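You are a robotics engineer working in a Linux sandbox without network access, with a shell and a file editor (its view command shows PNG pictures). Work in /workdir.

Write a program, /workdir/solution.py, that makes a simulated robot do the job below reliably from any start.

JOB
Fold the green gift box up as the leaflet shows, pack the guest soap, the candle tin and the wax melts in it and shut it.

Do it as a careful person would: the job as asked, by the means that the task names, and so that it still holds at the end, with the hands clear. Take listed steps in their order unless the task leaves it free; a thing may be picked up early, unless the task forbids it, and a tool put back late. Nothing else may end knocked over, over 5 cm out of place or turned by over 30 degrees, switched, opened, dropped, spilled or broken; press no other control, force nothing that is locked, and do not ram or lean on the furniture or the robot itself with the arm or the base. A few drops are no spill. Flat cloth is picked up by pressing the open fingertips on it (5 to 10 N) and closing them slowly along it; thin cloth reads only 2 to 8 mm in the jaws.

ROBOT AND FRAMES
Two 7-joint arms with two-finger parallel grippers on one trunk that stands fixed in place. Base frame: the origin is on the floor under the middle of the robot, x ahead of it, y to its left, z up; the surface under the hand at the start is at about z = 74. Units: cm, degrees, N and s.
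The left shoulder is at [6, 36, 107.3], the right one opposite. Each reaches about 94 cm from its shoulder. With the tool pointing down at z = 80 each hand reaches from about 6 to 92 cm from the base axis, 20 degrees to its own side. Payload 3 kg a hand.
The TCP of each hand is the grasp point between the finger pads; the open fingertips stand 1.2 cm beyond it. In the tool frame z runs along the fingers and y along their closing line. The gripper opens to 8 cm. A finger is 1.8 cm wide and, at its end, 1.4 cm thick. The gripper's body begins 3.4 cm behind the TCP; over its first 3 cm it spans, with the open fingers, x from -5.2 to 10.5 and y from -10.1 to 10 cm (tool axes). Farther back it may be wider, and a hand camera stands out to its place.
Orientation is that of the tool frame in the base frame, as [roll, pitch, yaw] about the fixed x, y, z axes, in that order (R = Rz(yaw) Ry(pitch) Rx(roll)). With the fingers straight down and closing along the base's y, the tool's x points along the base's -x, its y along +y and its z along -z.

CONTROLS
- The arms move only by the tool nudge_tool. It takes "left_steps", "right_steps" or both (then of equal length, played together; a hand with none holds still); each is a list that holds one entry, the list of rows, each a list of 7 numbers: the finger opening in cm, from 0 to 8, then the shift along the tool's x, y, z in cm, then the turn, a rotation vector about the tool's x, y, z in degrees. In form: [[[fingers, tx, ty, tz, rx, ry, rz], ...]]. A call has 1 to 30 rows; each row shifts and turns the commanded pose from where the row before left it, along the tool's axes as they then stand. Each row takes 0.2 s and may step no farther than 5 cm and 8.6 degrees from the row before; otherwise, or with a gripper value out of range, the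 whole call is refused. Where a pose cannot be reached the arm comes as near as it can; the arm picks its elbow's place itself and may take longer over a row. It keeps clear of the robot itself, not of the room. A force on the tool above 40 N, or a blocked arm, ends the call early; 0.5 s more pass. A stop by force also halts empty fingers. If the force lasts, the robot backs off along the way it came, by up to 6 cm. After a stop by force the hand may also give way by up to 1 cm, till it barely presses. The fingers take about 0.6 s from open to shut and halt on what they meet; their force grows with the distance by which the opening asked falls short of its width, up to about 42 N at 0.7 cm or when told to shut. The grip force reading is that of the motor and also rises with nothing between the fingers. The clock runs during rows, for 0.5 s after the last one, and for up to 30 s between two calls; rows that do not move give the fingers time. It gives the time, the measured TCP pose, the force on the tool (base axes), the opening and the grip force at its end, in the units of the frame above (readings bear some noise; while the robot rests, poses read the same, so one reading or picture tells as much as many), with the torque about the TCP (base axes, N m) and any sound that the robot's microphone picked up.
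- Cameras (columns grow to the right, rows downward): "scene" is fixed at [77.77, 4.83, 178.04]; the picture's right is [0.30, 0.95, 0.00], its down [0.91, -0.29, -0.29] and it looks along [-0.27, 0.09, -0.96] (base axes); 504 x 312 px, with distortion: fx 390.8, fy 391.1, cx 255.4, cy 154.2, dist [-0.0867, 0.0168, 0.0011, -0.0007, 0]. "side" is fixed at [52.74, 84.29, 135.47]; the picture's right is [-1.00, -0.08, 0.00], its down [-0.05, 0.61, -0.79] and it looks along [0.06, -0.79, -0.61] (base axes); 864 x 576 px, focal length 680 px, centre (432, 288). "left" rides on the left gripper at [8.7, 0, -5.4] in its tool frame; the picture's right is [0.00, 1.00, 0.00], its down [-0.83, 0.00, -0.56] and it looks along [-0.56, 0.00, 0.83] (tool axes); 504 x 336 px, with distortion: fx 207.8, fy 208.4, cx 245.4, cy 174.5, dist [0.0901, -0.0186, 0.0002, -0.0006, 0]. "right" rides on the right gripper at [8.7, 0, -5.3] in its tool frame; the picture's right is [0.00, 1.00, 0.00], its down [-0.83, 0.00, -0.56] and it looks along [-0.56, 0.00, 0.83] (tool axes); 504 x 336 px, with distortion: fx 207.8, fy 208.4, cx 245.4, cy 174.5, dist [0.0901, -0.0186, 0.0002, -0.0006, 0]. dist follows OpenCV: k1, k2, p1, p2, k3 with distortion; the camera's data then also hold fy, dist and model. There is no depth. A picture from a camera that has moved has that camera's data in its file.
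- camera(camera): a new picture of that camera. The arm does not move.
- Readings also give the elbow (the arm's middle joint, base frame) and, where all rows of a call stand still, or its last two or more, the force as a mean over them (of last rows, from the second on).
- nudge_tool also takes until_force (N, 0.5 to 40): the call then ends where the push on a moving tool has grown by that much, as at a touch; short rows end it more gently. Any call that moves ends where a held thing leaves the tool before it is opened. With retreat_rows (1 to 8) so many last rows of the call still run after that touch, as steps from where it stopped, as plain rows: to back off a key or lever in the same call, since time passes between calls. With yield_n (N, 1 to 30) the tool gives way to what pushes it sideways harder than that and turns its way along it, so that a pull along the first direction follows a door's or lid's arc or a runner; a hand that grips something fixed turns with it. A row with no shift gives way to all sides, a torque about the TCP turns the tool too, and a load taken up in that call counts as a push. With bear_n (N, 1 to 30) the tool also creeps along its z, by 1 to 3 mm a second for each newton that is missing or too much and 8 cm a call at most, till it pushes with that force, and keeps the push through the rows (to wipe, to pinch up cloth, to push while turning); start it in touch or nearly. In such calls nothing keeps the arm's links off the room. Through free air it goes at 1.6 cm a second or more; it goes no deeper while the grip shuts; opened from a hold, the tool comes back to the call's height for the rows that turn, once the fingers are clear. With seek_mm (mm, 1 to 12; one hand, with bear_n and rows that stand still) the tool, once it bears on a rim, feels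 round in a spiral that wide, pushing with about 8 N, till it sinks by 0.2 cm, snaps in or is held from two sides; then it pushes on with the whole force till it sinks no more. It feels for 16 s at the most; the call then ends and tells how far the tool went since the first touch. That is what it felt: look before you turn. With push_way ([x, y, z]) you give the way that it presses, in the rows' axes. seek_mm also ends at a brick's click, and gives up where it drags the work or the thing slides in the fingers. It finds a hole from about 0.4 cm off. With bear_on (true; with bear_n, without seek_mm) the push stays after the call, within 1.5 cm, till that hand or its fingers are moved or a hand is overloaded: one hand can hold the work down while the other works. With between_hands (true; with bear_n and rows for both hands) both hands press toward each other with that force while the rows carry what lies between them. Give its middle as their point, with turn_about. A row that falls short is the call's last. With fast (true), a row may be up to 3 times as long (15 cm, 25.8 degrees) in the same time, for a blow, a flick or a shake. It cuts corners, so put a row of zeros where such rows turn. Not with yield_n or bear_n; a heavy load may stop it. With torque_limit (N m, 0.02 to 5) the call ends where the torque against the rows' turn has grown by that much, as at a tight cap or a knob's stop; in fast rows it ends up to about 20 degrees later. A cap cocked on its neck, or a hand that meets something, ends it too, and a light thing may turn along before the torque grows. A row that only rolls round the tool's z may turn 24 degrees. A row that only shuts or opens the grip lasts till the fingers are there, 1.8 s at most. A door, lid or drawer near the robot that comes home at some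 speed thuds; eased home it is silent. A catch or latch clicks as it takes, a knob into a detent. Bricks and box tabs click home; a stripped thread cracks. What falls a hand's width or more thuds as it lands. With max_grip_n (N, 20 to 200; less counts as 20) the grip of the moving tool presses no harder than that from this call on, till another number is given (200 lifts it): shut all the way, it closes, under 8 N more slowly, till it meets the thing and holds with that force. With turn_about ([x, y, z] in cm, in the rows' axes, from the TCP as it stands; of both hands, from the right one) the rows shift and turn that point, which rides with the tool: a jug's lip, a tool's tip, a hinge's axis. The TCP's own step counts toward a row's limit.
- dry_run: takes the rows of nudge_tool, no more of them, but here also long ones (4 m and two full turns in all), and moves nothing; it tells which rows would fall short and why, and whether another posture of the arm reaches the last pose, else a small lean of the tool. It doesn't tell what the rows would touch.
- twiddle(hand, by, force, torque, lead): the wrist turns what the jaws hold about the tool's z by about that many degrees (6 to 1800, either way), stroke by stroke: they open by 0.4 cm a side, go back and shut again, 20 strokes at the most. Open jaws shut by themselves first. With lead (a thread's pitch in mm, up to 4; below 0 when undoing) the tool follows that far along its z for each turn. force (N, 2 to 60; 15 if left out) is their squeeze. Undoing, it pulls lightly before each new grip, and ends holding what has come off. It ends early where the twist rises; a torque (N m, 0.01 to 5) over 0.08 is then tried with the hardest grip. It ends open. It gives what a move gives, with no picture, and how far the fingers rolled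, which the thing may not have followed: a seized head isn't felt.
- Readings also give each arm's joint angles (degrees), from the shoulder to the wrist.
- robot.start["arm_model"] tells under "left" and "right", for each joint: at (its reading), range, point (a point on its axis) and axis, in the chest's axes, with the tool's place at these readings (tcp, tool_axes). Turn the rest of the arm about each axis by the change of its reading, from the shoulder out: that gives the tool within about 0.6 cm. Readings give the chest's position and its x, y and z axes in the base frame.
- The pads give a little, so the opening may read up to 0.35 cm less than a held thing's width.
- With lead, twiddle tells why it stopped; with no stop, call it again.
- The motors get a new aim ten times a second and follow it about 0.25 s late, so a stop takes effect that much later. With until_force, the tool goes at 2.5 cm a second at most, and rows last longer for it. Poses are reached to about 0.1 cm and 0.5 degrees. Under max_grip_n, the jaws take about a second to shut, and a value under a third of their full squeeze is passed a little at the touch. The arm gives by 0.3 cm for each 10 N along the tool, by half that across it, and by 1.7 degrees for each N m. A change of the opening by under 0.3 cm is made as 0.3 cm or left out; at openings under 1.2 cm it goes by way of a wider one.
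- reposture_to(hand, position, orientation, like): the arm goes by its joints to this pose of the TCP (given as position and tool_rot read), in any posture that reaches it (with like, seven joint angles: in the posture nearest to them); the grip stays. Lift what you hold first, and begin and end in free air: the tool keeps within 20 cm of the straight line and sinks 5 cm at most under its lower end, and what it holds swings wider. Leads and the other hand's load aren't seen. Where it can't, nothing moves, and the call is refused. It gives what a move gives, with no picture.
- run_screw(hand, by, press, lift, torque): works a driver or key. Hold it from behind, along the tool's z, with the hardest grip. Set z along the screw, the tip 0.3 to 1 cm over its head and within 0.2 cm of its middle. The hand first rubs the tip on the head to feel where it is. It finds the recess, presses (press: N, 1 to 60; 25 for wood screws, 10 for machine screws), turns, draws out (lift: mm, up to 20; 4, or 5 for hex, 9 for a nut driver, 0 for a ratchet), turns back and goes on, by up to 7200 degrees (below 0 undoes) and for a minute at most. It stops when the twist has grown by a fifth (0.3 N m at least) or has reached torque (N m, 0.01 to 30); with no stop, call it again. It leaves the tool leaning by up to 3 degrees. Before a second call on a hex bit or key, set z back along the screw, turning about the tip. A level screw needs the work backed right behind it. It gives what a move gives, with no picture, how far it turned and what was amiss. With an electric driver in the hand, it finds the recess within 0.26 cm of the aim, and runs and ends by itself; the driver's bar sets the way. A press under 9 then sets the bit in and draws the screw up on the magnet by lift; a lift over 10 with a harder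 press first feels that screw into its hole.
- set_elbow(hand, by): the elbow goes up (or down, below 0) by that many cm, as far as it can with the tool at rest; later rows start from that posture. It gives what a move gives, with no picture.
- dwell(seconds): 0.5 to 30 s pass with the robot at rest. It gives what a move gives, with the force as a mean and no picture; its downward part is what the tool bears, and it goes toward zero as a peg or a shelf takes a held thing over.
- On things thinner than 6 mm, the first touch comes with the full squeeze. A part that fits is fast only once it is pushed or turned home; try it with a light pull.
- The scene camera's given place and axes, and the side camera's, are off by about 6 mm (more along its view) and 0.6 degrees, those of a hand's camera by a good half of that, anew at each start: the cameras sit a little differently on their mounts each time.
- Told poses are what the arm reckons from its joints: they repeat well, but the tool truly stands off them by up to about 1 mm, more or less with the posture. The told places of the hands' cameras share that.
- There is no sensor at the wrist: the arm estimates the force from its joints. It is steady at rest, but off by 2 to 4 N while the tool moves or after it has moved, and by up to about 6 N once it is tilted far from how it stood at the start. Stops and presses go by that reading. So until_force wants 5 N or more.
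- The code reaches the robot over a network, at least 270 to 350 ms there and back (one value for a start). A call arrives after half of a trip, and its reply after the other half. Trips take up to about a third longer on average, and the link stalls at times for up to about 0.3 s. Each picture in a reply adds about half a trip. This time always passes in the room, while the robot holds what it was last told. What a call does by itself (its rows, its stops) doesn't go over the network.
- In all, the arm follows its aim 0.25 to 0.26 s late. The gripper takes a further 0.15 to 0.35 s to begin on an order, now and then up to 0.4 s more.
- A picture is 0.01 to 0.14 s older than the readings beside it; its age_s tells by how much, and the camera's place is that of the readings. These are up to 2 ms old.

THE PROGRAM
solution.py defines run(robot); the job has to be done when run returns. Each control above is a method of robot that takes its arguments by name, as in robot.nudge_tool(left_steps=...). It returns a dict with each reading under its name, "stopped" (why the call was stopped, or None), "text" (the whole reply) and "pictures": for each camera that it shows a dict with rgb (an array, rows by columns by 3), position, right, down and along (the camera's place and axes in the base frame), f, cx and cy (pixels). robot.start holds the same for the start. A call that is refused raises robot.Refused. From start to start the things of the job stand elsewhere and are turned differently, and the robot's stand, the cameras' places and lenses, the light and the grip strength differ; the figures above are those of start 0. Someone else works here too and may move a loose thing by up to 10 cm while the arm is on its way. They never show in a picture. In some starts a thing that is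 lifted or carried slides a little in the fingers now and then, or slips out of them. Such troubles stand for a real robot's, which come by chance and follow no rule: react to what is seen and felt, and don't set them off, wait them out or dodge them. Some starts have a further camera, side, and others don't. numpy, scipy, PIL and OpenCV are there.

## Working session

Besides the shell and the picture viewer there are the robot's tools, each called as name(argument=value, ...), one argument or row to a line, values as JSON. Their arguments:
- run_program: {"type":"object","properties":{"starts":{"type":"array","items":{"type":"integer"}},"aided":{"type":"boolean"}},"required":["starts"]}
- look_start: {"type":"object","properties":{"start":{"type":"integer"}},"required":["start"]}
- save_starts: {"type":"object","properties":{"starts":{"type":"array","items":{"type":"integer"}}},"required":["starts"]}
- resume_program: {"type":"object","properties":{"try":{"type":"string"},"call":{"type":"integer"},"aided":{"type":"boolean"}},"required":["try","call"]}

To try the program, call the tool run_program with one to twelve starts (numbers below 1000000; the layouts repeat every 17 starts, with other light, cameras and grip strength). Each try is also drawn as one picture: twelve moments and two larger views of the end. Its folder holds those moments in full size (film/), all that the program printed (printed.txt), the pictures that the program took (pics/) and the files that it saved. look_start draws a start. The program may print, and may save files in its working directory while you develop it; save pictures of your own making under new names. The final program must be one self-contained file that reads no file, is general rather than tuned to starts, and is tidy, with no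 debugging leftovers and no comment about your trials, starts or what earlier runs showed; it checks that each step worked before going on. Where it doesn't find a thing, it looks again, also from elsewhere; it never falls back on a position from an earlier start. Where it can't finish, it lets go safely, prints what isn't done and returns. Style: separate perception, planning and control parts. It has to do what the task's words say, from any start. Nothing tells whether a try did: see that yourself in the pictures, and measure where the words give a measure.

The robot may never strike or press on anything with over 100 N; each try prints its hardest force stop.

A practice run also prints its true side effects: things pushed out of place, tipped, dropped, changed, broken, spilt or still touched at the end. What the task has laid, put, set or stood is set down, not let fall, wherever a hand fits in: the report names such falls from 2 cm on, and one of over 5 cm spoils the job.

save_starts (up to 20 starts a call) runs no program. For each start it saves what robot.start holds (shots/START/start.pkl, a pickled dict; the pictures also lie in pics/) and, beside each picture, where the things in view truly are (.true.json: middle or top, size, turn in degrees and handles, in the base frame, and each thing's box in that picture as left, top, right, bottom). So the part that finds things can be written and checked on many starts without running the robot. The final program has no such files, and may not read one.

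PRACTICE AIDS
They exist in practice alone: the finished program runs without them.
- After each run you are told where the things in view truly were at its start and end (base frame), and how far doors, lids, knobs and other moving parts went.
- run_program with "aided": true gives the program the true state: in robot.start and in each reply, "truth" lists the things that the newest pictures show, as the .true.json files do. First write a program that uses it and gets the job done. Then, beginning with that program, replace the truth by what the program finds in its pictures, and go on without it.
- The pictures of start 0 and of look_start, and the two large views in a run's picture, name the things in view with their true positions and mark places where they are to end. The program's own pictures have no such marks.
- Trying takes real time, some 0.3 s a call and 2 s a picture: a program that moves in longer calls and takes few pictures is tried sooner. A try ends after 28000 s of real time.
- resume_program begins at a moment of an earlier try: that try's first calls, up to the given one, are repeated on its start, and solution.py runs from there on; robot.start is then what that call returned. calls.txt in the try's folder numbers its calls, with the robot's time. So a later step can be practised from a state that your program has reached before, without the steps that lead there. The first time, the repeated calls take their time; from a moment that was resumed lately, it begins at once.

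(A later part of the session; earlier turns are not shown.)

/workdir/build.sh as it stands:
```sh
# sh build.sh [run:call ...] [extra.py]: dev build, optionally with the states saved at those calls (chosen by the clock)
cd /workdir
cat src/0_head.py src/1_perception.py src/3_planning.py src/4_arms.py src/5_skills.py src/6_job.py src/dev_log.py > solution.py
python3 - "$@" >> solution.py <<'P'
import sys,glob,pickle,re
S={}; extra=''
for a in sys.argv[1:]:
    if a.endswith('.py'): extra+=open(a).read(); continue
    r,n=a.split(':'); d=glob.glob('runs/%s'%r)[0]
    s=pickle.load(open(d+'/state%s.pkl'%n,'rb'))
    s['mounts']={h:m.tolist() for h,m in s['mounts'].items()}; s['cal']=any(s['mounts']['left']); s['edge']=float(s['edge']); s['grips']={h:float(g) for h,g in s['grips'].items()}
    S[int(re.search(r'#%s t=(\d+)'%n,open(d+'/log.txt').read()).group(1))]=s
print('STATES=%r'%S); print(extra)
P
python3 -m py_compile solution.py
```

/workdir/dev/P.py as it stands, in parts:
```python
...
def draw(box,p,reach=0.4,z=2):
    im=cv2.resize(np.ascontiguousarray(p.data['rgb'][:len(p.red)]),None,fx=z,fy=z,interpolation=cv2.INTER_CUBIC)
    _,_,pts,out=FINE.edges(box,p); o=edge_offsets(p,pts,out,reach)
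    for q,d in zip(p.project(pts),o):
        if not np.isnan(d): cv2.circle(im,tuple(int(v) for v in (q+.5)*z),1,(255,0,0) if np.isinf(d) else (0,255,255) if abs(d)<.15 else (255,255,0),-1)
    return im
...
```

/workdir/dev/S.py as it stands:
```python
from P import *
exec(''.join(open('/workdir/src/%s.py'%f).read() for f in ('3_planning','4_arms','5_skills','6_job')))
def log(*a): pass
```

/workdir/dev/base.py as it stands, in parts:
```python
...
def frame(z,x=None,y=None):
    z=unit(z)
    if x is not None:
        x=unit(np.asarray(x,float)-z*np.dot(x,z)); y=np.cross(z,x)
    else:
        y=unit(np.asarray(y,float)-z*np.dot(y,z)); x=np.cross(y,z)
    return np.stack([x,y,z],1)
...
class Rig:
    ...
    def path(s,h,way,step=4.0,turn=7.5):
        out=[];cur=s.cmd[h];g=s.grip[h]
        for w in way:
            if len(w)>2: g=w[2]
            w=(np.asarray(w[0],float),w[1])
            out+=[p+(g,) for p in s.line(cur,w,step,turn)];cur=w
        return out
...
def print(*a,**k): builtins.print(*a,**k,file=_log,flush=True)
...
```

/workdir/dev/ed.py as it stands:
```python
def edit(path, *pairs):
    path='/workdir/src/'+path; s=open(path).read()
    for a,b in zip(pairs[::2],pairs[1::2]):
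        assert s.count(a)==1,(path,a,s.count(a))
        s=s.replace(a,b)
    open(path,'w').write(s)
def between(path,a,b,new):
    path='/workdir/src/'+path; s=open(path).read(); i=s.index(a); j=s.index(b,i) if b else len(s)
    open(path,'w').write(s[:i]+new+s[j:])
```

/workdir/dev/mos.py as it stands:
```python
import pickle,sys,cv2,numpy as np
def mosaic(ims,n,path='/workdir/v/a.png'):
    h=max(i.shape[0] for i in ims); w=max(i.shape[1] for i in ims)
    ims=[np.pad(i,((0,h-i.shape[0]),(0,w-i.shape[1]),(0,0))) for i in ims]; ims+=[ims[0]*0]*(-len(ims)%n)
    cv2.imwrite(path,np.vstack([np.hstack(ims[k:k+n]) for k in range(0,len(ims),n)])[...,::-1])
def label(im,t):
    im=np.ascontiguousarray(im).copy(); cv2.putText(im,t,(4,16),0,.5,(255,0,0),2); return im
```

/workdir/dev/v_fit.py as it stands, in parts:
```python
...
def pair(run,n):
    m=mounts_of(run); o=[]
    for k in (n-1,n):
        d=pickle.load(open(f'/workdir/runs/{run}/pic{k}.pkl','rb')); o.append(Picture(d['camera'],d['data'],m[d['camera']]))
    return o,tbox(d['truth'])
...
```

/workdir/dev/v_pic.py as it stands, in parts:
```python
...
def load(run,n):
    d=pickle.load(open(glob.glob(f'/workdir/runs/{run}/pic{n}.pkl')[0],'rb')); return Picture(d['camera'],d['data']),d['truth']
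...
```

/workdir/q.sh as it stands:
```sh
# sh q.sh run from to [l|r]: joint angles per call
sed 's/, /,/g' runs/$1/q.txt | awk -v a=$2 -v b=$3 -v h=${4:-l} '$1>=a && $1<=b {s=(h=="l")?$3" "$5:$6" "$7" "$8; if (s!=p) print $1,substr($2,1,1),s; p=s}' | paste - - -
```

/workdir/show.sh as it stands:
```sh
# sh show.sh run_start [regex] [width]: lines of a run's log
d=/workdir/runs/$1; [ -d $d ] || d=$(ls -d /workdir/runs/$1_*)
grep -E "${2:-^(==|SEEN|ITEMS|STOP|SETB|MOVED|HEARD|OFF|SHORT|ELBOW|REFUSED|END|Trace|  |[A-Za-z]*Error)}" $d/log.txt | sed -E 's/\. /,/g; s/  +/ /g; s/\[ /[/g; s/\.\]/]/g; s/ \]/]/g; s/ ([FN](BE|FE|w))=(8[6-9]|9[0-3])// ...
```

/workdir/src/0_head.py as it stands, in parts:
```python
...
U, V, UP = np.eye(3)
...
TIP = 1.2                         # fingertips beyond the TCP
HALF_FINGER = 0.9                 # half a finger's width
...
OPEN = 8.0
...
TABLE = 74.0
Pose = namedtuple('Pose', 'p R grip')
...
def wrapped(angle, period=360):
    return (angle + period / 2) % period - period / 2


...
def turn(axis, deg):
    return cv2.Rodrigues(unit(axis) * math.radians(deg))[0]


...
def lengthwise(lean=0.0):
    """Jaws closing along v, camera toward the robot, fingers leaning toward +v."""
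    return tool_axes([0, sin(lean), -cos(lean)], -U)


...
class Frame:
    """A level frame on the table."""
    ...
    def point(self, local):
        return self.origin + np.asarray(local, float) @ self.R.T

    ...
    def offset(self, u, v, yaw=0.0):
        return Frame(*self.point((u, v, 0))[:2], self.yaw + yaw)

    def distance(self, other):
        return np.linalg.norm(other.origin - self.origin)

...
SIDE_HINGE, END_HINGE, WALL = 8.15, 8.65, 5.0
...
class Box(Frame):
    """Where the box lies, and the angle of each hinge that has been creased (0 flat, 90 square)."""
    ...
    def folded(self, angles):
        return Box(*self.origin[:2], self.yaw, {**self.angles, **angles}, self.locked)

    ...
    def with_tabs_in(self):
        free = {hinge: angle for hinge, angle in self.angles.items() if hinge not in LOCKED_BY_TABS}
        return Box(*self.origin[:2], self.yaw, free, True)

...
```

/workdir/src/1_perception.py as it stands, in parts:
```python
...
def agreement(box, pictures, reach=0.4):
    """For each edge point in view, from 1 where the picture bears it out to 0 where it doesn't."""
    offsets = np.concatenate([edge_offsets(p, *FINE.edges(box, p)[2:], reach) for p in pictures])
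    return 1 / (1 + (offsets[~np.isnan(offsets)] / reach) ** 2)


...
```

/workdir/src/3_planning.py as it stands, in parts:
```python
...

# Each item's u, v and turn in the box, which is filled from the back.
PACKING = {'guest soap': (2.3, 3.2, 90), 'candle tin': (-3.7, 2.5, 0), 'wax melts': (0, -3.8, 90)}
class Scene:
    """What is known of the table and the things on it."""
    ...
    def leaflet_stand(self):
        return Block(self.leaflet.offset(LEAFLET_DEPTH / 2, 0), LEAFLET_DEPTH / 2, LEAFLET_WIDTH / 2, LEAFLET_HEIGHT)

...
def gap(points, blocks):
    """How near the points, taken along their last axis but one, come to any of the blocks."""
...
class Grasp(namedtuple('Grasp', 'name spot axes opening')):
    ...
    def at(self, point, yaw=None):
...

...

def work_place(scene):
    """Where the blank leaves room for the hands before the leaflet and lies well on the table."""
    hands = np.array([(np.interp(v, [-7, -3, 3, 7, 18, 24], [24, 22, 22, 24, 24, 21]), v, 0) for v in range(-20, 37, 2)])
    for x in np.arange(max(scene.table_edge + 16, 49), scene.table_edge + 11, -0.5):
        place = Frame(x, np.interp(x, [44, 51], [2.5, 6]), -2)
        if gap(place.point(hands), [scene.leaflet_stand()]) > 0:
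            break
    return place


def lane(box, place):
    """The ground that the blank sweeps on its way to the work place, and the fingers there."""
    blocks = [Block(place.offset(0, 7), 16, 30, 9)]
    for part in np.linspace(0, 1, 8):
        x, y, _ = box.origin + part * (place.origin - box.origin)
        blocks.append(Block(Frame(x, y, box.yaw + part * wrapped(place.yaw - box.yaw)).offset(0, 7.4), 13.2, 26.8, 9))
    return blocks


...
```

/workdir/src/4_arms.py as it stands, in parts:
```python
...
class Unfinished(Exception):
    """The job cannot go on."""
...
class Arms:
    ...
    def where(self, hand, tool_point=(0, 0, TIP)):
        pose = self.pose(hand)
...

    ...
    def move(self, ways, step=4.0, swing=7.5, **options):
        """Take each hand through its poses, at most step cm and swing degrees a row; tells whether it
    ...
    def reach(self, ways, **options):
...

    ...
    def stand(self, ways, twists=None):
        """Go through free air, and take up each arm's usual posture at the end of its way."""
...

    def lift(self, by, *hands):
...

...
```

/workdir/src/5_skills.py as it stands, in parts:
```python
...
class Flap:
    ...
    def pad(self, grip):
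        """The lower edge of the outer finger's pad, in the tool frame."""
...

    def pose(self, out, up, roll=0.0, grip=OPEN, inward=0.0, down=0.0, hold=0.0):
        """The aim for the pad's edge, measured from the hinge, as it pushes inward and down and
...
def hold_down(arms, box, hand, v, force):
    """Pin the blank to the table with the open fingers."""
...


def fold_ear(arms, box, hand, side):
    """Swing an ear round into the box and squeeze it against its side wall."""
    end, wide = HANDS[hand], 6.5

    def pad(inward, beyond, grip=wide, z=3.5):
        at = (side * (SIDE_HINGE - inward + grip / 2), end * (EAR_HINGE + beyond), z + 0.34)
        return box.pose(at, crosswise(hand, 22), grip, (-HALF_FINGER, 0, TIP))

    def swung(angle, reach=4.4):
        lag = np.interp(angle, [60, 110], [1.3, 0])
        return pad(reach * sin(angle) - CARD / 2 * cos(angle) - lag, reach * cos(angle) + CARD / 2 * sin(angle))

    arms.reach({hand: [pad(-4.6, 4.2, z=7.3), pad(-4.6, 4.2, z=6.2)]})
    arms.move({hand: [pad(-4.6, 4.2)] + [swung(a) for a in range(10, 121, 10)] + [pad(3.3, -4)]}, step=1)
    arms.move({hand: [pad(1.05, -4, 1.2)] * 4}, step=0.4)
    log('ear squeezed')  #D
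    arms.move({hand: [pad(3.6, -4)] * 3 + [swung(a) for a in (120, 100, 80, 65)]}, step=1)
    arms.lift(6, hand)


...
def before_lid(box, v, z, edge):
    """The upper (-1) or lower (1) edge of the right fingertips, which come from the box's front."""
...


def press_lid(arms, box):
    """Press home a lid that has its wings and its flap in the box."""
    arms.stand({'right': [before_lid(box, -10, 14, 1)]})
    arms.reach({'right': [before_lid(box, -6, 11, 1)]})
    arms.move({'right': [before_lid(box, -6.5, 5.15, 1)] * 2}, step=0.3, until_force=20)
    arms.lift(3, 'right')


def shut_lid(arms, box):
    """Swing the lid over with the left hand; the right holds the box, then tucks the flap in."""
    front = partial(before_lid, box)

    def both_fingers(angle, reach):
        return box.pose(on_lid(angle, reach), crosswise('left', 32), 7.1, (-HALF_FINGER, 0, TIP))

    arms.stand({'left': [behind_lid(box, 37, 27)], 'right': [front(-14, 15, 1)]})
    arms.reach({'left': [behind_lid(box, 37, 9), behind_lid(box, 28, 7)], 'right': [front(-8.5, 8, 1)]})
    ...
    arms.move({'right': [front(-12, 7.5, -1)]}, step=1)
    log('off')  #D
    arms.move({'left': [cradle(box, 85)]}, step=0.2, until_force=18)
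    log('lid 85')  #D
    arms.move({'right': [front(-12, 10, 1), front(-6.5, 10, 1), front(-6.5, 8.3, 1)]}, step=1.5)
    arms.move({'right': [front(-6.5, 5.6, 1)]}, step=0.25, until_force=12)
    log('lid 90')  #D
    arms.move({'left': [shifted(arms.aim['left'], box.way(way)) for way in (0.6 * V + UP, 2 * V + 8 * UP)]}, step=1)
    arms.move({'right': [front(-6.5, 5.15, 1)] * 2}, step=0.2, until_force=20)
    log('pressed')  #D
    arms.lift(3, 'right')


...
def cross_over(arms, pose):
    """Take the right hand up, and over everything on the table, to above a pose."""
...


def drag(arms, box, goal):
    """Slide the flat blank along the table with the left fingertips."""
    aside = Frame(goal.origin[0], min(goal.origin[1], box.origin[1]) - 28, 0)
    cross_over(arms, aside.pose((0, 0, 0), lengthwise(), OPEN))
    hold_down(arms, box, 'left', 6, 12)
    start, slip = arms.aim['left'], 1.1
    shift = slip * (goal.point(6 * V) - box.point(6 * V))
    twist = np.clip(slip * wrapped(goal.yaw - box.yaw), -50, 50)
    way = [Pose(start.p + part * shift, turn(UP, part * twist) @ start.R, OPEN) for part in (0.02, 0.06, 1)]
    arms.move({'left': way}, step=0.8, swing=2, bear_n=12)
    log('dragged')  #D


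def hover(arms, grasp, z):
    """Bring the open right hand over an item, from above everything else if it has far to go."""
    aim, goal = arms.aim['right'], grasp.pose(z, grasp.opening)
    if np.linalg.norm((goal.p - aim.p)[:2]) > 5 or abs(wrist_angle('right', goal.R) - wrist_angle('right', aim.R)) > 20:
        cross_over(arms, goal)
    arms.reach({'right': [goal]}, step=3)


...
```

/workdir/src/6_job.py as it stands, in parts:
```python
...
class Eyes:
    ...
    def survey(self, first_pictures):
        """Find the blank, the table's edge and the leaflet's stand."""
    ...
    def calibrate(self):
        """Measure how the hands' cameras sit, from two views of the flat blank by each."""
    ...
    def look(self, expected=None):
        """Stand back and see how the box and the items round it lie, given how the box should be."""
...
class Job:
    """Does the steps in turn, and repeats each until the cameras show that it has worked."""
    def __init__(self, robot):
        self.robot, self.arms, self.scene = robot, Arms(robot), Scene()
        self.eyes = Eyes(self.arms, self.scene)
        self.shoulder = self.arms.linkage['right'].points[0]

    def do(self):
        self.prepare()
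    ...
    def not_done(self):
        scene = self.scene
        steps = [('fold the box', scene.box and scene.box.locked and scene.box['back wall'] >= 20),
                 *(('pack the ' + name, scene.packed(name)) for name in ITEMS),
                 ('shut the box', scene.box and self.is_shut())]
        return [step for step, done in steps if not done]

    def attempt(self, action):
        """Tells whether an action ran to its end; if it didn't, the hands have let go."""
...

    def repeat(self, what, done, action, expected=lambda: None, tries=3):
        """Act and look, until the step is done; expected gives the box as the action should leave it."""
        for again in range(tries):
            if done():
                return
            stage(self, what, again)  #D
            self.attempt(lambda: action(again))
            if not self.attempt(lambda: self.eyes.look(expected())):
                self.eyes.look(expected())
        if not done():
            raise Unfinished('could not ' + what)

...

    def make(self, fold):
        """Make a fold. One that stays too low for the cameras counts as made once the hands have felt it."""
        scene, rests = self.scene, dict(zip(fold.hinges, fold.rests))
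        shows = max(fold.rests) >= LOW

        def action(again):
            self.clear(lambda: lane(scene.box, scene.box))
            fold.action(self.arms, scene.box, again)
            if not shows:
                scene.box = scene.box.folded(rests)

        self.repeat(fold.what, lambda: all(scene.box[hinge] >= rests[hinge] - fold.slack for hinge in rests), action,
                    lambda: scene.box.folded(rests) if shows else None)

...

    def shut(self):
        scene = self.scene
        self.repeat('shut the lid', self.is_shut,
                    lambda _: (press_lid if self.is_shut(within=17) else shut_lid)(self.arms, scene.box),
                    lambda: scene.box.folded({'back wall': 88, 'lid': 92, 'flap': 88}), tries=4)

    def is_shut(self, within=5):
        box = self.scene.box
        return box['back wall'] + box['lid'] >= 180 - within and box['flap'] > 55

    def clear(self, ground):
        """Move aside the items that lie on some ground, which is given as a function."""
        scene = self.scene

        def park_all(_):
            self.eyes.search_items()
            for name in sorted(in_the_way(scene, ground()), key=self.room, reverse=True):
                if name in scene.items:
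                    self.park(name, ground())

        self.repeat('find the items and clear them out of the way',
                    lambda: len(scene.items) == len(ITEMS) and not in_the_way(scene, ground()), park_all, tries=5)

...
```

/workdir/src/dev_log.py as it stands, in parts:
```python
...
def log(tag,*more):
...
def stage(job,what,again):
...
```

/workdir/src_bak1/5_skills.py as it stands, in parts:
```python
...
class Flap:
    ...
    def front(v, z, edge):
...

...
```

```bash
cd /workdir && sh show.sh 095_start10 '^(==|SEEN|dragged|STOP|SETB|MOVED)' 150; for r in 2 4; do echo "## $r"; grep -B5 -A1 -E "^STOP" runs/095_start$r/log.txt | sed -E 's/\. /,/g; s/  +/ /g; s/\[ /[/g; s/\.\]/]/g; s/ \]/]/g' | cut -c1-210; done
```

```text
== measure how the cameras sit 0 #0 t=0
SEEN 0.78 [69.09 3.07] 10.8 err [0.19 -0.13] -0.2 #7
SEEN 0.98 [69.08 3.2] 10.9 err [0.18 0,] -0.1 #15
== bring the blank within reach 0 #15 t=26
== find the items and clear them out of the way 0 #15 t=26
SEEN 0.98 [69.08 3.18] 10.8 err [0.18 -0.02] -0.2 #57
dragged l[-2.29 7.32 0.31] F[5,-1,10] g8.0 r[-5.55 -29.61 29.01] F[1,-1,-2] g8.0 [58.7, 5.2] 6.0 0 #64
SEEN 0.97 [58.71 5.24] 6.0 err [0.11 -0.06] -0.0 #70
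== bring the blank within reach 1 #70 t=133
dragged l[-0.34 6.13 0.3] F[2,-3,12] g8.0 r[-3.2 -28.43 29,] F[1, 0,-1] g8.0 [57.5, 5.8] 4.0 0 #77
SEEN 0.97 [57.52 5.8] 3.8 err [0.12 0,] -0.2 #83
== bring the blank within reach 2 #83 t=155
dragged l[-0.22 5.99 0.3] F[3,0,10] g8.0 r[-2.35 -28.03 29.02] F[0,-1, 0] g8.0 [57.2, 5.9] 3.0 0 #90
SEEN 0.98 [57.21 5.89] 2.7 err [0.11 -0.01] -0.3 #96
== bring the blank within reach 3 #96 t=178
dragged l[-0.09 6.01 0.33] F[1,-1, 9] g8.0 r[-1.7 -27.96 29,] F[0,-2,-0] g8.0 [57.0, 5.9] 2.0 0 #103
SEEN 0.98 [57.07 5.96] 2.2 err [0.17 -0.04] 0.2 #109
== bring the blank within reach 4 #109 t=200
dragged l[-0.16 5.9 0.33] F[-1, 1,11] g8.0 r[-1.69 -27.99 29.03] F[-1,-1,-1] g8.0 [57.0, 6.0] 2.0 0 #116
SEEN 0.98 [57.05 5.97] 2.0 err [0.15 -0.03] 0.0 #122
STOPPED could not bring the blank within reach l[-0.92 22.21 19.53] F[-1, 1,-1] g8.0 r[-3.36 -11.83 19.99] F[1,-1,-2] g8.0 [56.9, 6.0] 2.0 0 #122
## 2
scoop 42 30.2 2.0 3.6 l[-0.03 29.13 1.83] F[1,2,1] g8.0 r[-0.1 -12.05 2.34] F[-1,-1, 4] g8.0 FFE=90 FS=77 Fw=91 F=17 IW=16 NFE=89 NS=76 Nw=89 [49.8, 3.8] 4.0 0 #262
scooped l[-0.02 31.59 8.15] F[-0, 2,-2] g8.0 r[0.23 -15.21 8.07] F[-1, 2, 1] g8.0 FFE=90 FS=77 Fw=91 F=17 IW=16 NFE=89 NS=76 Nw=89 [49.8, 3.8] 4.0 0 #263
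SEEN 0.93 [49.92 4,] 4.0 FBE=91 FFE=89 FS=77 Fw=91 F=19 IW=9 NBE=89 NFE=88 NS=76 Nw=90 err [0.12 0.2] 0.0 IW=-7 WT=9 #268
ITEMS w*[52.08 -25.07] 150 e0.1/0 g*[40.79 -26.21] 120 e0.1/0 c[71.76 -22,] 90 e0.4/0 #268
== crease the front wall 0 #268 t=565
STOP stopped in row 10 (left hand): the force on the tool passed its limit at 41 N (the readings are from after the stop); the commanded pose is now the measured one #275
SETBACK stopped in row 10 (left hand): the force on the tool passed its limit at 41 N (the readings are from l[0.07 8.77 0.38] F[-1,-1, 1] g8.0 r[0.09 -16.13 1.49] F[-3, 1, 0] g6.0 FBE=88 FFE=90 FS=77 IW=18 NBE
--
over l[0.22 8.71 4.64] F[1, 0,14] g5.3 r[0.07 -9.59 5.69] F[-1,-4, 2] g5.2 BW=1 FBE=90 FFE=97 FS=89 FW=91 IW=37 NBE=89 NFE=96 NS=88 WT=29 [50.0, 4.4] 4.0 1 #304
(pressed l[0.25 8.71 4.6] F[1,-0,15] g5.2 r[0.06 -9.19 3.79] F[-2, 2, 8] g5.3 FBE=89 FFE=95 FS=89 FW=91 IW=36 NBE=89 NFE=95 NS=89 WT=82 [50.0, 4.4] 4.0 0 #305
(-6.6, 4.1, 10, 3.4) l[0.24 8.76 4.6] F[-0, 1,14] g5.2 r[-0, -8, 3.89] F[-1, 2, 4] g3.4 FBE=88 FFE=90 FS=90 FW=87 IW=31 NBE=87 NFE=89 NS=89 WT=91 [50.0, 4.4] 4.0 0 #306
(-6.2, 3.9, 0, 2.8) l[0.24 8.84 4.55] F[-1, 2,16] g5.2 r[0.02 -7.37 3.8] F[-3, 1, 1] g2.9 FBE=87 FFE=90 FS=90 FW=90 IW=35 NBE=87 NFE=92 NS=90 WT=92 [50.0, 4.3] 4.0 0 #307
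(-5.4, 3, 0, 3.5) l[0.26 8.84 4.54] F[-0, 2,16] g5.2 r[0.17 -7, 3.17] F[-1,-3, 7] g3.5 FBE=87 FFE=90 FS=90 FW=90 IW=33 NBE=87 NFE=90 NS=90 WT=95 [50.0, 4.3] 4.0 0 #308
STOP stopped in row 5 (right hand): the held thing left the tool; the commanded pose is now the measured one #309
(-5.6, 1.8, 0, 3.3) l[0.27 8.85 4.53] F[0, 2,15] g5.2 r[0.24 -7.12 2.11] F[-2,-4, 7] g3.3 FBE=87 FFE=90 FS=90 FW=90 IW=44 NBE=87 NFE=90 NS=90 WT=98 [50.0, 4.3] 4.0 0 #310
## 4
ear squeezed l[7.37 5.16 3.55] F[2, 2,-0] g1.2 r[0.03 -13.43 0.28] F[-2,-1,14] g8.0 FBE=168 FFE=-6 FS=96 Fw=92 NBE=88 NFE=-1 NS=74 [51.2, 4.5] 9.0 0 #203
SEEN 0.93 [51.15 4.52] 9.3 FBE=88 FS=74 Fw=91 NBE=89 NS=74 Nw=91 err [-0.05 0.02] 0.3 FFE=6 #210
ITEMS w*[53.38 -25.2] -2 e0.1/1 c[38.66 -33.12] 0 e0.2/0 g*[65.18 -26,] 70 e0.1/0 #210
== turn the front ears in 0 #210 t=420
ear squeezed l[-0.15 12.48 0.33] F[-4, 4,15] g8.0 r[-7.81 -5.07 3.5] F[0,-1, 1] g1.2 FBE=87 Fw=92 NBE=88 NFE=167 NS=89 Nw=89 [51.3, 4.5] 9.0 0 #219
STOP stopped in row 8 (right hand): the force on the tool passed its limit at 40 N (the readings are from after the stop); the commanded pose is now the measured one #222
SETBACK stopped in row 8 (right hand): the force on the tool passed its limit at 40 N (the readings are from l[-0.13 12.46 0.35] F[-3, 1, 6] g8.0 r[16.06 -13.12 6.6] F[0,-1, 1] g6.5 FBE=87 FFE=-6 FS=75 Fw=92 NB
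SEEN 0.91 [51.25 4.53] 9.3 FBE=89 FFE=4 FS=74 Fw=92 NBE=90 NFE=87 NS=75 Nw=91 err [-0.05 0.03] 0.3 FFE=10 #229
ITEMS w*[53.33 -25.21] -2 e0.1/1 c[38.66 -33.12] 0 e0.2/0 g*[65.18 -26,] 70 e0.1/0 #229
== turn the front ears in 1 #229 t=462
STOP stopped in row 4 (right hand): the force on the tool passed its limit at 40 N (the readings are from after the stop); the commanded pose is now the measured one #235
SETBACK stopped in row 4 (right hand): the force on the tool passed its limit at 40 N (the readings are from l[0.05 12.46 0.34] F[-1, 0, 1] g8.0 r[16.14 -13.28 4.24] F[-1,-0, 1] g6.5 FBE=87 FFE=-6 FS=75 Fw=92 N
```

```bash
cd /workdir && for r in 0 2 4 5 8; do echo "## $r"; grep -E "^(== .* [1-9] #|MOVED|SETB|ELBOW|SHORT|REFUSED)" runs/095_start$r/log.txt | sed -E 's/ l\[.*#/ #/' | cut -c1-110 | grep -v "pack the box [12] " ; grep -E "^SEEN" runs/095_start$r/log.txt | awk '{printf "%s ",$2}'; echo; done
```

```text
## 0
0.75 0.98 0.98 0.98 0.98 0.98 0.97 0.95 0.92 0.93 0.92 0.91 0.92 0.91 0.75 0.89 0.91 0.90 0.85 
## 2
== bring the blank within reach 1 #84 t=163
SETBACK stopped in row 10 (left hand): the force on the tool passed its limit at 41 N (the readings are from #
== crease the front wall 1 #282 t=591
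== shut the lid 1 #447 t=988
== shut the lid 2 #457 t=1011
== shut the lid 3 #468 t=1035
0.69 0.97 0.97 0.95 0.97 0.98 0.96 0.96 0.96 0.91 0.93 0.92 0.93 0.91 0.93 0.92 0.90 0.89 0.90 0.90 0.84 0.86 0.87 0.86 
## 4
== bring the blank within reach 1 #51 t=88
== bring the blank within reach 2 #64 t=112
== bring the blank within reach 3 #77 t=133
== bring the blank within reach 4 #90 t=156
SETBACK stopped in row 8 (right hand): the force on the tool passed its limit at 40 N (the readings are from #
== turn the front ears in 1 #229 t=462
SETBACK stopped in row 4 (right hand): the force on the tool passed its limit at 40 N (the readings are from #
== turn the front ears in 2 #242 t=488
0.82 0.98 0.98 0.97 0.97 0.97 0.98 0.98 0.98 0.96 0.96 0.91 0.93 0.91 0.92 0.92 0.90 0.92 0.93 0.92 0.91 0.91 0.91 0.84 
## 5
== bring the blank within reach 1 #69 t=130
== shut the lid 1 #419 t=944
== shut the lid 2 #429 t=968
== shut the lid 3 #439 t=992
0.87 0.98 0.98 0.97 0.97 0.98 0.96 0.96 0.89 0.89 0.92 0.91 0.92 0.92 0.91 0.90 0.90 0.90 0.90 0.86 0.85 0.84 0.85 
## 8
0.88 0.98 0.98 0.96 0.98 0.96 0.96 0.96 0.93 0.93 0.92 0.92 0.92 0.92 0.89 0.90 0.90 0.89 0.87 
```

```bash
cd /workdir && for r in 2 5; do echo "## $r"; sed -n '/== shut the lid 0/,$p' runs/095_start$r/log.txt | grep -E "^(lid 7|lid 8|lid 9|pressed|SEEN|==|END)" | sed -E 's/\. /,/g; s/  +/ /g; s/\[ /[/g; s/\.\]/]/g; s/ \]/]/g; s/ ([FN](BE|FE|S)|IW|WT|FW)=[0-9]+//g' | cut -c1-170; done; echo; sed -n '/== crease the front wall 0/,/== lock/p' runs/095_start2/log.txt | cut -c1-330 | sed -E 's/\. /,/g; s/  +/ /g'; sh q.sh 095_start2 269 276 l
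```

```text
## 2
== shut the lid 0 #416 t=914
lid 72 l[0.16 6.09 5.7] F[-1, 1, 2] g7.1 r[0.08 -14.77 9.61] F[-2, 4,-2] g8.0 BW=90 Fw=91 F=61 L=70 Nw=89 [50.0, 4.9] 4.0 0 #429
lid 79 l[0.19 5.73 5.18] F[-0, 3, 1] g7.1 r[0.14 -8.1 6.29] F[-0, 1,-1] g8.0 BW=87 Fw=91 F=92 L=83 [50.0, 5.2] 4.0 0 #435
lid 85 l[0.3 5.71 4.56] F[0, 1,-1] g7.1 r[0.2 -12.41 6.92] F[-1, 2,-0] g8.0 BW=87 Fw=90 F=90 L=88 [49.9, 5.1] 4.0 0 #437
lid 90 l[0.29 5.74 4.52] F[-0, 1,-2] g7.1 r[0.24 -5.54 6.2] F[-1, 4,-0] g8.0 BW=87 Fw=90 F=88 L=91 [49.9, 5.1] 4.0 0 #439
pressed l[0.25 7.71 12.55] F[-0, 0, 2] g7.1 r[0.24 -5.56 5.79] F[-2, 3, 1] g8.0 BW=88 Fw=90 F=87 L=93 Nw=89 [49.9, 5.1] 4.0 0 #441
SEEN 0.84 [50.09 5.2] 3.8 LOCKED BW=86 Fw=95 F=88 L=89 Nw=166 err [0.19 0.1] -0.2 Fw=5 Nw=77 #447
== shut the lid 1 #447 t=988
SEEN 0.86 [50.1 5.22] 3.8 LOCKED BW=86 Fw=104 F=105 L=89 Nw=180 err [0.2 0.12] -0.2 Fw=13 F=19 L=-4 Nw=92 #457
== shut the lid 2 #457 t=1011
SEEN 0.87 [50.06 5.3] 3.9 LOCKED BW=88 Fw=122 F=74 L=86 Nw=186 err [0.16 0.2] -0.1 Fw=32 F=-12 L=-7 Nw=97 #468
== shut the lid 3 #468 t=1035
SEEN 0.86 [50.11 5.11] 3.8 LOCKED BW=85 Fw=145 F=88 L=90 Nw=189 err [0.21 0.01] -0.2 Fw=54 Nw=101 #478
END t=1059 real=1236 l[5.26 22.19 28.99] F[-0, 1, 1] g8.0 r[5.15 -11.84 22.96] F[-1, 2, 0] g8.0 Fw=90 F=86 L=94 Nw=89 [49.9, 5.1] 4.0 0 #478
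## 5
== shut the lid 0 #389 t=870
lid 72 l[0.23 5.92 5.73] F[1,1,0] g7.1 r[0, -14.95 9.64] F[1,-1, 2] g8.0 BW=90 Fw=91 F=62 L=71 Nw=90 [52.1, 5.7] 1.0 0 #401
lid 79 l[0.24 5.79 5.2] F[3,3,3] g7.1 r[0.06 -8.03 6.26] F[-1,-4, 3] g8.0 BW=86 Fw=91 F=98 L=82 [52.1, 5.8] 1.0 0 #407
lid 85 l[0.18 5.8 4.62] F[2,-1, 0] g7.1 r[0.06 -12.34 6.94] F[-3, 0, 2] g8.0 BW=87 Fw=91 F=90 L=88 [52.1, 5.7] 1.0 0 #409
lid 90 l[0.19 5.8 4.6] F[2,-1,-2] g7.1 r[0.08 -5.45 6.23] F[-0,-1, 4] g8.0 BW=87 Fw=91 F=88 L=91 [52.1, 5.7] 1.0 0 #411
pressed l[0.2 7.79 12.57] F[1,-0,-3] g7.1 r[0.08 -5.46 5.8] F[-1,-1, 4] g8.0 BW=88 Fw=91 F=87 L=93 Nw=90 [52.1, 5.7] 1.0 0 #413
SEEN 0.86 [52.2 5.53] 1.4 LOCKED BW=85 Fw=96 F=71 L=88 Nw=184 err [0.1 -0.17] 0.4 Fw=5 F=-15 L=-4 Nw=95 #419
== shut the lid 1 #419 t=944
SEEN 0.85 [52.2 5.53] 1.4 LOCKED BW=86 Fw=108 F=71 L=89 Nw=190 err [0.1 -0.17] 0.4 Fw=17 F=-15 L=-5 Nw=100 #429
== shut the lid 2 #429 t=968
SEEN 0.84 [52.19 5.52] 1.5 LOCKED BW=85 Fw=129 F=70 L=90 Nw=194 err [0.09 -0.18] 0.5 Fw=38 F=-16 Nw=105 #439
== shut the lid 3 #439 t=992
SEEN 0.85 [52.19 5.42] 1.3 LOCKED BW=84 Fw=157 F=72 L=92 Nw=197 err [0.09 -0.28] 0.3 Fw=66 F=-14 Nw=107 #449
END t=1017 real=1176 l[4.93 21.84 28.97] F[0,-2,-1] g8.0 r[5.13 -12.1 23.05] F[-0,-2, 2] g8.0 Fw=91 F=86 L=94 Nw=90 [52.1, 5.7] 1.0 0 #449

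== crease the front wall 0 #268 t=565
STOP stopped in row 10 (left hand): the force on the tool passed its limit at 41 N (the readings are from after the stop); the commanded pose is now the measured one #275
SETBACK stopped in row 10 (left hand): the force on the tool passed its limit at 41 N (the readings are from l[0.07 8.77 0.38] F[-1,-1, 1.] g8.0 r[ 0.09 -16.13 1.49] F[-3, 1, 0.] g6.0 FBE=88 FFE=90 FS=77 IW=18 NBE=88 NFE=88 NS=76 WT=1 [49.9, 4.4] 4.0 0 #275
SEEN 0.91 [49.98 4.56] 4.0 FBE=91 FFE=87 FS=77 Fw=91 F=19 IW=9 NBE=89 NFE=86 NS=76 Nw=91 err [0.08 0.16] 0.0 IW=-9 WT=8 #282
ITEMS w*[ 52.08 -25.07] 150 e0.1/0 g*[ 40.79 -26.21] 120 e0.1/0 c[ 71.76 -22, ] 90 e0.4/0 #282
== crease the front wall 1 #282 t=591
front up l[0.03 9.19 0.33] F[-6, 4,20.] g8.0 r[-0.1 -5.77 8.67] F[-1,-1, 0.] g6.0 FBE=88 FFE=90 FS=77 FW=85 IW=23 NBE=88 NFE=88 NS=76 WT=5 [50.0, 4.4] 4.0 0 #289
SEEN 0.93 [50.06 4.6 ] 4.1 FBE=91 FFE=87 FS=77 Fw=91 F=19 FW=39 IW=9 NBE=90 NFE=86 NS=76 Nw=90 err [0.16 0.2 ] 0.1 IW=-9 WT=8 #295
ITEMS w*[ 52.08 -25.07] 150 e0.1/0 g*[ 40.89 -26.21] 120 e0.2/0 c[ 71.76 -22, ] 90 e0.4/0 #295
== lock the front wall 0 #295 t=622
269 n [35,25,-6,137,8,18,26] p[49,13,77]	271 n [34,28,-5,136,8,16,26] p[49,13,76]	272 n [34,29,-4,136,8,15,26] p[49,13,76]
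275 n [34,28,-5,136,8,16,26] p[49,13,76]		
```

```bash
cd /workdir/dev && cat v_fit.py; cat v_pic.py; ls ../runs/095_start5/pic41*.pkl ../runs/095_start5/state4*
```

```text
from P import *
from v_pic import load
import glob
def mounts_of(run): 
    f=sorted(glob.glob(f'/workdir/runs/{run}/state*.pkl'),key=lambda f:int(f.split('state')[-1][:-4]))[-1]; return pickle.load(open(f,'rb'))['mounts']
def pair(run,n):
    m=mounts_of(run); o=[]
    for k in (n-1,n):
        d=pickle.load(open(f'/workdir/runs/{run}/pic{k}.pkl','rb')); o.append(Picture(d['camera'],d['data'],m[d['camera']]))
    return o,tbox(d['truth'])
if __name__=='__main__':
    run,n,h=sys.argv[1],int(sys.argv[2]),sys.argv[3]; ps,T=pair(run,n)
    print(short(T)); print([(a,round(float(support(T.folded({h:a}),ps)))) for a in range(0,105,4)])
    mosaic([draw(T.folded({h:float(a)}),ps[0]) for a in sys.argv[4:]],2)
from P import *
def load(run,n):
    d=pickle.load(open(glob.glob(f'/workdir/runs/{run}/pic{n}.pkl')[0],'rb')); return Picture(d['camera'],d['data']),d['truth']
if __name__=='__main__':
  ims=[]
  for a in sys.argv[1:]:
    run,n=a.split(':'); p,t=load(run,n); ims.append(label(p.data['rgb'][:250],a))
  mosaic(ims,2)
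../runs/095_start5/pic418.pkl
../runs/095_start5/pic419.pkl
../runs/095_start5/state419.pkl
../runs/095_start5/state429.pkl
../runs/095_start5/state439.pkl
```

```bash
cd /workdir/dev && grep -n "def mosaic" -A8 P.py; grep -n "def draw" -A12 P.py; cat > v_shut.py <<'E'
from v_fit import *
ps,T=pair('095_start5',419); T=Box(*T.origin[:2],T.yaw,T.angles,True)
T=T.with_tabs_in().folded({'back wall':87.5,'lid':93.6,'flap':86,'far wing':90,'near wing':90,'far back ear':89.5,'near back ear':89.5})
print(T.angles, np.mean(agreement(T,ps)))
mosaic([draw(T,p) for p in ps],1)
E
python3 v_shut.py
```

```text
9:def draw(box,p,reach=0.4,z=2):
10-    im=cv2.resize(np.ascontiguousarray(p.data['rgb'][:len(p.red)]),None,fx=z,fy=z,interpolation=cv2.INTER_CUBIC)
11-    _,_,pts,out=FINE.edges(box,p); o=edge_offsets(p,pts,out,reach)
12-    for q,d in zip(p.project(pts),o):
13-        if not np.isnan(d): cv2.circle(im,tuple(int(v) for v in (q+.5)*z),1,(255,0,0) if np.isinf(d) else (0,255,255) if abs(d)<.15 else (255,255,0),-1)
14-    return im
15-def short(b): return ' '.join(''.join(w[0] for w in k.split()).upper()+'=%.0f'%v for k,v in sorted(b.angles.items()))
{'far back ear': 89.5, 'far wing': 90, 'back wall': 87.5, 'lid': 93.6, 'near back ear': 89.5, 'flap': 86, 'near wing': 90, 'wall top': 88.3} 0.7492379000686864
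```

```bash
cd /workdir/dev && grep -rn "def mosaic" -A8 base.py | head -12; ls -t ../v | head -3
```

```text
a.png
allscene.png
b.png
```

View /workdir/v/a.png

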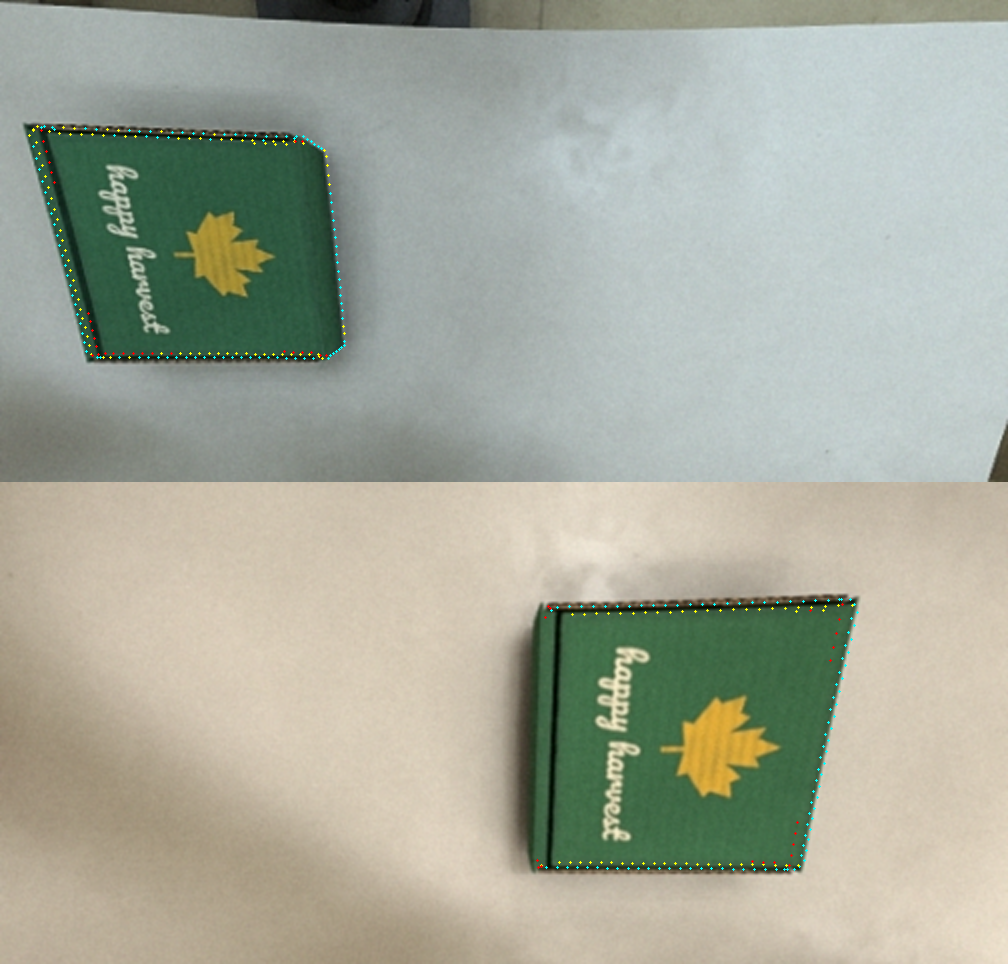

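```bash
cd /workdir/dev && cat t_place.py; cd ..; for r in 095_start0 095_start2 095_start4 095_start5 095_start8 088_start1 088_start3 088_start7 088_start13; do grep -E "^(SEEN|==)" runs/$r/log.txt | sed -E 's/\[ +/[/; s/ +\]/]/' | awk '/^==/{s=$2" "$3" "$4" "$5" "$6} /^SEEN/{ if (s ~ /break the creases of the/ && !a) {a=prev}; if (s ~ /turn the back/ && !b) {b=prev}; prev=$3" "$4" "$5} END{print a " -> " b " -> " prev}'; done
```

```text
from S import *
import os
if not os.path.exists('lay.pkl'):
    R=[]
    for i in range(17):
        s=pickle.load(open(f'/workdir/shots/{i}/start.pkl','rb')); th={**truth((i+17)%34),**truth(i)}
        pics=[Picture(c,s['pictures'][c]) for c in ('scene','left','right')]; b=tbox(th); l=find_leaflet(pics,b)
        R.append((find_table_edge(pics,b),(*l.origin[:2],l.yaw),(*b.origin[:2],b.yaw)))
    pickle.dump(R,open('lay.pkl','wb'))
for i,(e,l,b) in enumerate(pickle.load(open('lay.pkl','rb'))):
    c=Scene(); c.table_edge=e; c.leaflet=Frame(*l); p=work_place(c)
    print(i,e,np.round(l,1),np.round(b,1),p.origin[:2],'leaflet ends',[p.local(c.leaflet.point((0,s*21,0)))[:2].round().tolist() for s in (-1,1)])
[48.96 5.06] 1.0 -> [49.94 4.53] 5.7 -> [50.39 5.] 6.1
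[48.38 4.9] -0.9 -> [49.8 4.47] 4.4 -> [50.11 5.11] 3.8
[49.65 4.92] 1.9 -> [50.88 4.41] 9.8 -> [51.46 4.78] 9.2
[50.89 6.18] -5.3 ->  -> [52.19 5.42] 1.3
[60.84 7.38] -4.3 -> [62.38 6.73] 3.1 -> [62.57 7.95] 4.1
[50.93 5.9] -5.5 -> [52.05 5.35] 0.1 -> [57.64 -1.92] 3.6
[56.24 6.05] -6.0 -> [58.06 5.47] 0.1 -> [59.3 -0.97] 0.4
[53.92 7.02] 1.5 -> [55.32 6.64] 7.6 -> [55.98 6.91] 8.2
[44.22 4.01] -4.5 -> [45.06 3.6] 0.0 -> [45.27 3.79] -0.7
```

```bash
cd /workdir && python3 - <<'E'
import sys; sys.path.insert(0,'dev')
from ed import *
between('3_planning.py','def work_place(scene)','def lane(','''def elbow_room(scene, frame):
    """How far the hands keep from the leaflet while they fold a blank that lies at a frame."""
    hands = [(np.interp(v, [20, 26], [20.5, 18]), v, 0) for v in range(-20, 35, 2)]
    return gap(frame.point(hands), [scene.leaflet_stand()])


def work_place(scene):
    """Where the blank lies well on the table and leaves the hands room, also once folding has turned it."""
    for x in np.arange(max(scene.table_edge + 16, 49), scene.table_edge + 11, -0.5):
        place = Frame(x, np.interp(x, [44, 51], [2.5, 6]), -4)
        if min(elbow_room(scene, place), elbow_room(scene, place.offset(*DRIFT))) > 2:
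            break
    return place


''')
edit('3_planning.py','''# Each item's u, v''','''DRIFT = (1.2, 0, 6)  # the shift and turn that squeezing two staggered pairs of panels gives the blank

# Each item's u, v''')
E
cat > dev/t_place2.py <<'E'
from S import *
for i,(e,l,b) in enumerate(pickle.load(open('lay.pkl','rb'))):
    c=Scene(); c.table_edge=e; c.leaflet=Frame(*l); p=work_place(c)
    print(i,p.origin[:2],'edge %.1f'%(p.origin[0]-e),*['%.1f'%elbow_room(c,p.offset(*o)) for o in ((0,0,0),DRIFT,(1.5,0,-3.5),(2.7,0,11.5))])
E
cd dev && python3 t_place2.py
```

```text
0 [47.65  4.32] edge 11.5 0.8 0.1 -1.0 -1.1
1 [51.05  6.  ] edge 16.0 5.4 6.1 3.0 5.4
2 [48.   4.5] edge 18.2 2.4 4.3 -0.6 4.7
3 [56.35  6.  ] edge 16.0 9.7 10.3 6.4 9.9
4 [49.  5.] edge 17.8 4.8 2.0 4.1 -0.4
5 [51.15  6.  ] edge 16.0 7.8 8.3 5.4 8.7
6 [50.75  5.88] edge 16.0 4.5 2.2 3.7 -0.4
7 [53.05  6.  ] edge 11.5 3.0 2.2 1.1 0.8
8 [60.65  6.  ] edge 16.0 6.2 6.8 3.1 5.8
9 [61.05  6.  ] edge 16.0 2.0 3.9 -1.0 4.3
10 [56.15  6.  ] edge 16.0 5.4 6.2 2.6 4.7
11 [55.05  6.  ] edge 16.0 9.4 7.5 7.1 5.1
12 [48.5   4.75] edge 17.4 2.2 2.6 -0.0 3.0
13 [43.5  2.5] edge 13.4 3.0 2.3 1.2 1.1
14 [49.65  5.32] edge 14.5 2.2 2.4 -0.4 -0.5
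15 [60.65  6.  ] edge 16.0 5.3 5.7 2.9 5.9
16 [60.65  6.  ] edge 16.0 5.4 5.3 2.8 2.9
```

```bash
cd /workdir && python3 - <<'E'
import sys; sys.path.insert(0,'dev')
from ed import *
edit('3_planning.py','''def lane(box, place):''','''def lies_at(box, place, shift=2.0, twist=3.5):
    return place.distance(box) < shift and abs(wrapped(box.yaw - place.yaw)) < twist


def workable(scene):
    """Whether the hands can go on folding the blank where it lies."""
    place = work_place(scene)
    return lies_at(scene.box, place, 4.5, 14) and elbow_room(scene, scene.box) > min(0, elbow_room(scene, place) - 1.5)


def lane(box, place):''')
between('5_skills.py','def drag(arms','def hover(','''def drag(arms, box, goal):
    """Slide the blank along the table with the left fingertips, which slip on it, most of all as they turn."""
    aside = Frame(goal.origin[0], min(goal.origin[1], box.origin[1]) - 28, 0)
    cross_over(arms, aside.pose((0, 0, 0), lengthwise(), OPEN))
    v = 9 if box.angles else 6
    hold_down(arms, box, 'left', v, 12)
    start, shift, twist = arms.aim['left'], 1.1 * (goal.point(v * V) - box.point(v * V)), wrapped(goal.yaw - box.yaw)
    twist = np.clip(1.8 * twist + np.clip(twist, -4, 4), -45, 45)
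    way = [Pose(start.p + part * shift, turn(UP, part * twist) @ start.R, OPEN) for part in (0.02, 0.06, 1)]
    arms.move({'left': way}, step=0.8, swing=2, bear_n=12)
    log('dragged')  #D


''')
edit('5_skills.py',"pad(-4.6, 4.2, z=7.3), pad(-4.6, 4.2, z=6.2)]})","pad(-4.6, 4.2, 1.5, z) for z in (7.3, 6.2)]})",
"    arms.move({hand: [pad(-4.6, 4.2)] + [swung(a)","    arms.move({hand: [pad(-4.6, 4.2, 1.5)] * 2 + [swung(a)")
between('5_skills.py','def press_lid(','def shut_lid(','''def press_home(arms, box):
    """Press the lid's front edge down; tells whether it went as low as the walls."""
    arms.move({'right': [before_lid(box, -6.5, 5.15, 1)] * 2}, step=0.2, until_force=20)
    home = arms.where('right', (HALF_FINGER, 0, TIP))[2] < TABLE + WALL + 0.9
    log('pressed', home)  #D
    arms.lift(3, 'right')
    return home


def press_again(arms, box):
    """Press home a lid that already has its wings and its flap in the box."""
    arms.stand({'right': [before_lid(box, -10, 14, 1)]})
    arms.reach({'right': [before_lid(box, -6, 11, 1)]})
    return press_home(arms, box)


''')
edit('5_skills.py','''    arms.move({'right': [front(-6.5, 5.15, 1)] * 2}, step=0.2, until_force=20)
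    log('pressed')  #D
    arms.lift(3, 'right')
''','''    return press_home(arms, box)
''')
edit('6_job.py',"""        self.shoulder = self.arms.linkage['right'].points[0]
""","""        self.shoulder = self.arms.linkage['right'].points[0]
        self.lid_felt_home = False
""")
between('6_job.py','    def repeat(self','    def make(self','''    def repeat(self, what, done, action, expected=lambda: None, tries=3, passable=None):
        """Act and look, until the step is done; expected gives the box as the action should leave it."""
        for again in range(tries):
            if done():
                return
            stage(self, what, again)  #D
            self.attempt(lambda: action(again))
            if not self.attempt(lambda: self.eyes.look(expected())):
                self.eyes.look(expected())
        if not (passable or done)():
            raise Unfinished('could not ' + what)

    def prepare(self):
        eyes = self.eyes
        eyes.survey(self.robot.start['pictures'])
        self.repeat('measure how the cameras sit', lambda: eyes.calibrated, lambda _: eyes.calibrate())

    def bring_within_reach(self):
        """Slide the blank to where both hands can work on it."""
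        scene, place = self.scene, work_place(self.scene)

        def slide(_):
            self.clear(lambda: lane(scene.box, place))
            drag(self.arms, scene.box, place)

        self.repeat('bring the blank within reach', lambda: lies_at(scene.box, place), slide,
                    lambda: scene.box.at(*place.origin[:2], place.yaw), tries=5, passable=lambda: workable(scene))

''')
edit('6_job.py','''        def action(again):
            self.clear(lambda: lane(scene.box, scene.box))
''','''        def action(again):
            if not (scene.box.angles and workable(scene)):
                self.bring_within_reach()
            self.clear(lambda: lane(scene.box, scene.box))
''',"('shut the box', scene.box and self.is_shut())","('shut the box', self.is_shut())")
between('6_job.py','    def shut(self)','    def clear(self','''    def shut(self):
        scene = self.scene

        def action(_):
            self.lid_felt_home = False
            self.lid_felt_home = (press_again if self.lid_within(20) else shut_lid)(self.arms, scene.box)

        self.repeat('shut the lid', self.is_shut, action,
                    lambda: scene.box.folded({'back wall': 88, 'lid': 92, 'flap': 88}), tries=4)

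    def lid_within(self, angle):
        return self.scene.box['back wall'] + self.scene.box['lid'] > 180 - angle

    def is_shut(self):
        """The last few degrees are felt, for they hardly change the box's outline."""
        return self.lid_felt_home and self.lid_within(12)

''')
E
cat > dev/x_front.py <<'E'
def raise_front(arms, box):
    def outer_pad(v, z, lean):
        return box.pose((0, v, z), lengthwise(lean), 6.0, (0, -3, TIP))
    hold_down(arms, box, 'left', 9, 20); log('held')
    arms.reach({'right': [outer_pad(-20, 9, 14), outer_pad(-20, 2.5, 14)]})
    for w in ((-20, 0.6, 14), (-19.3, 0.6, 14),(-18.8, 0.6, 14),(-18.3, 0.6, 14), (-17.8, 1.0, 16),(-17.3, 1.4, 18), (-16.6, 2.1, 20),(-16, 2.8, 22), (-14.5, 4.3, 22),(-13, 5.5, 22), (-11, 6.8, 22), (-8.7, 7.5, 22)):
        arms.move({'right': [outer_pad(*w)]}, step=0.5); log(str(w))
def _do(s): raise_front(s.arms,s.scene.box)
Job.do=_do
E
sh build.sh 095_start2:268 dev/x_front.py
```

```text
(no output)
```

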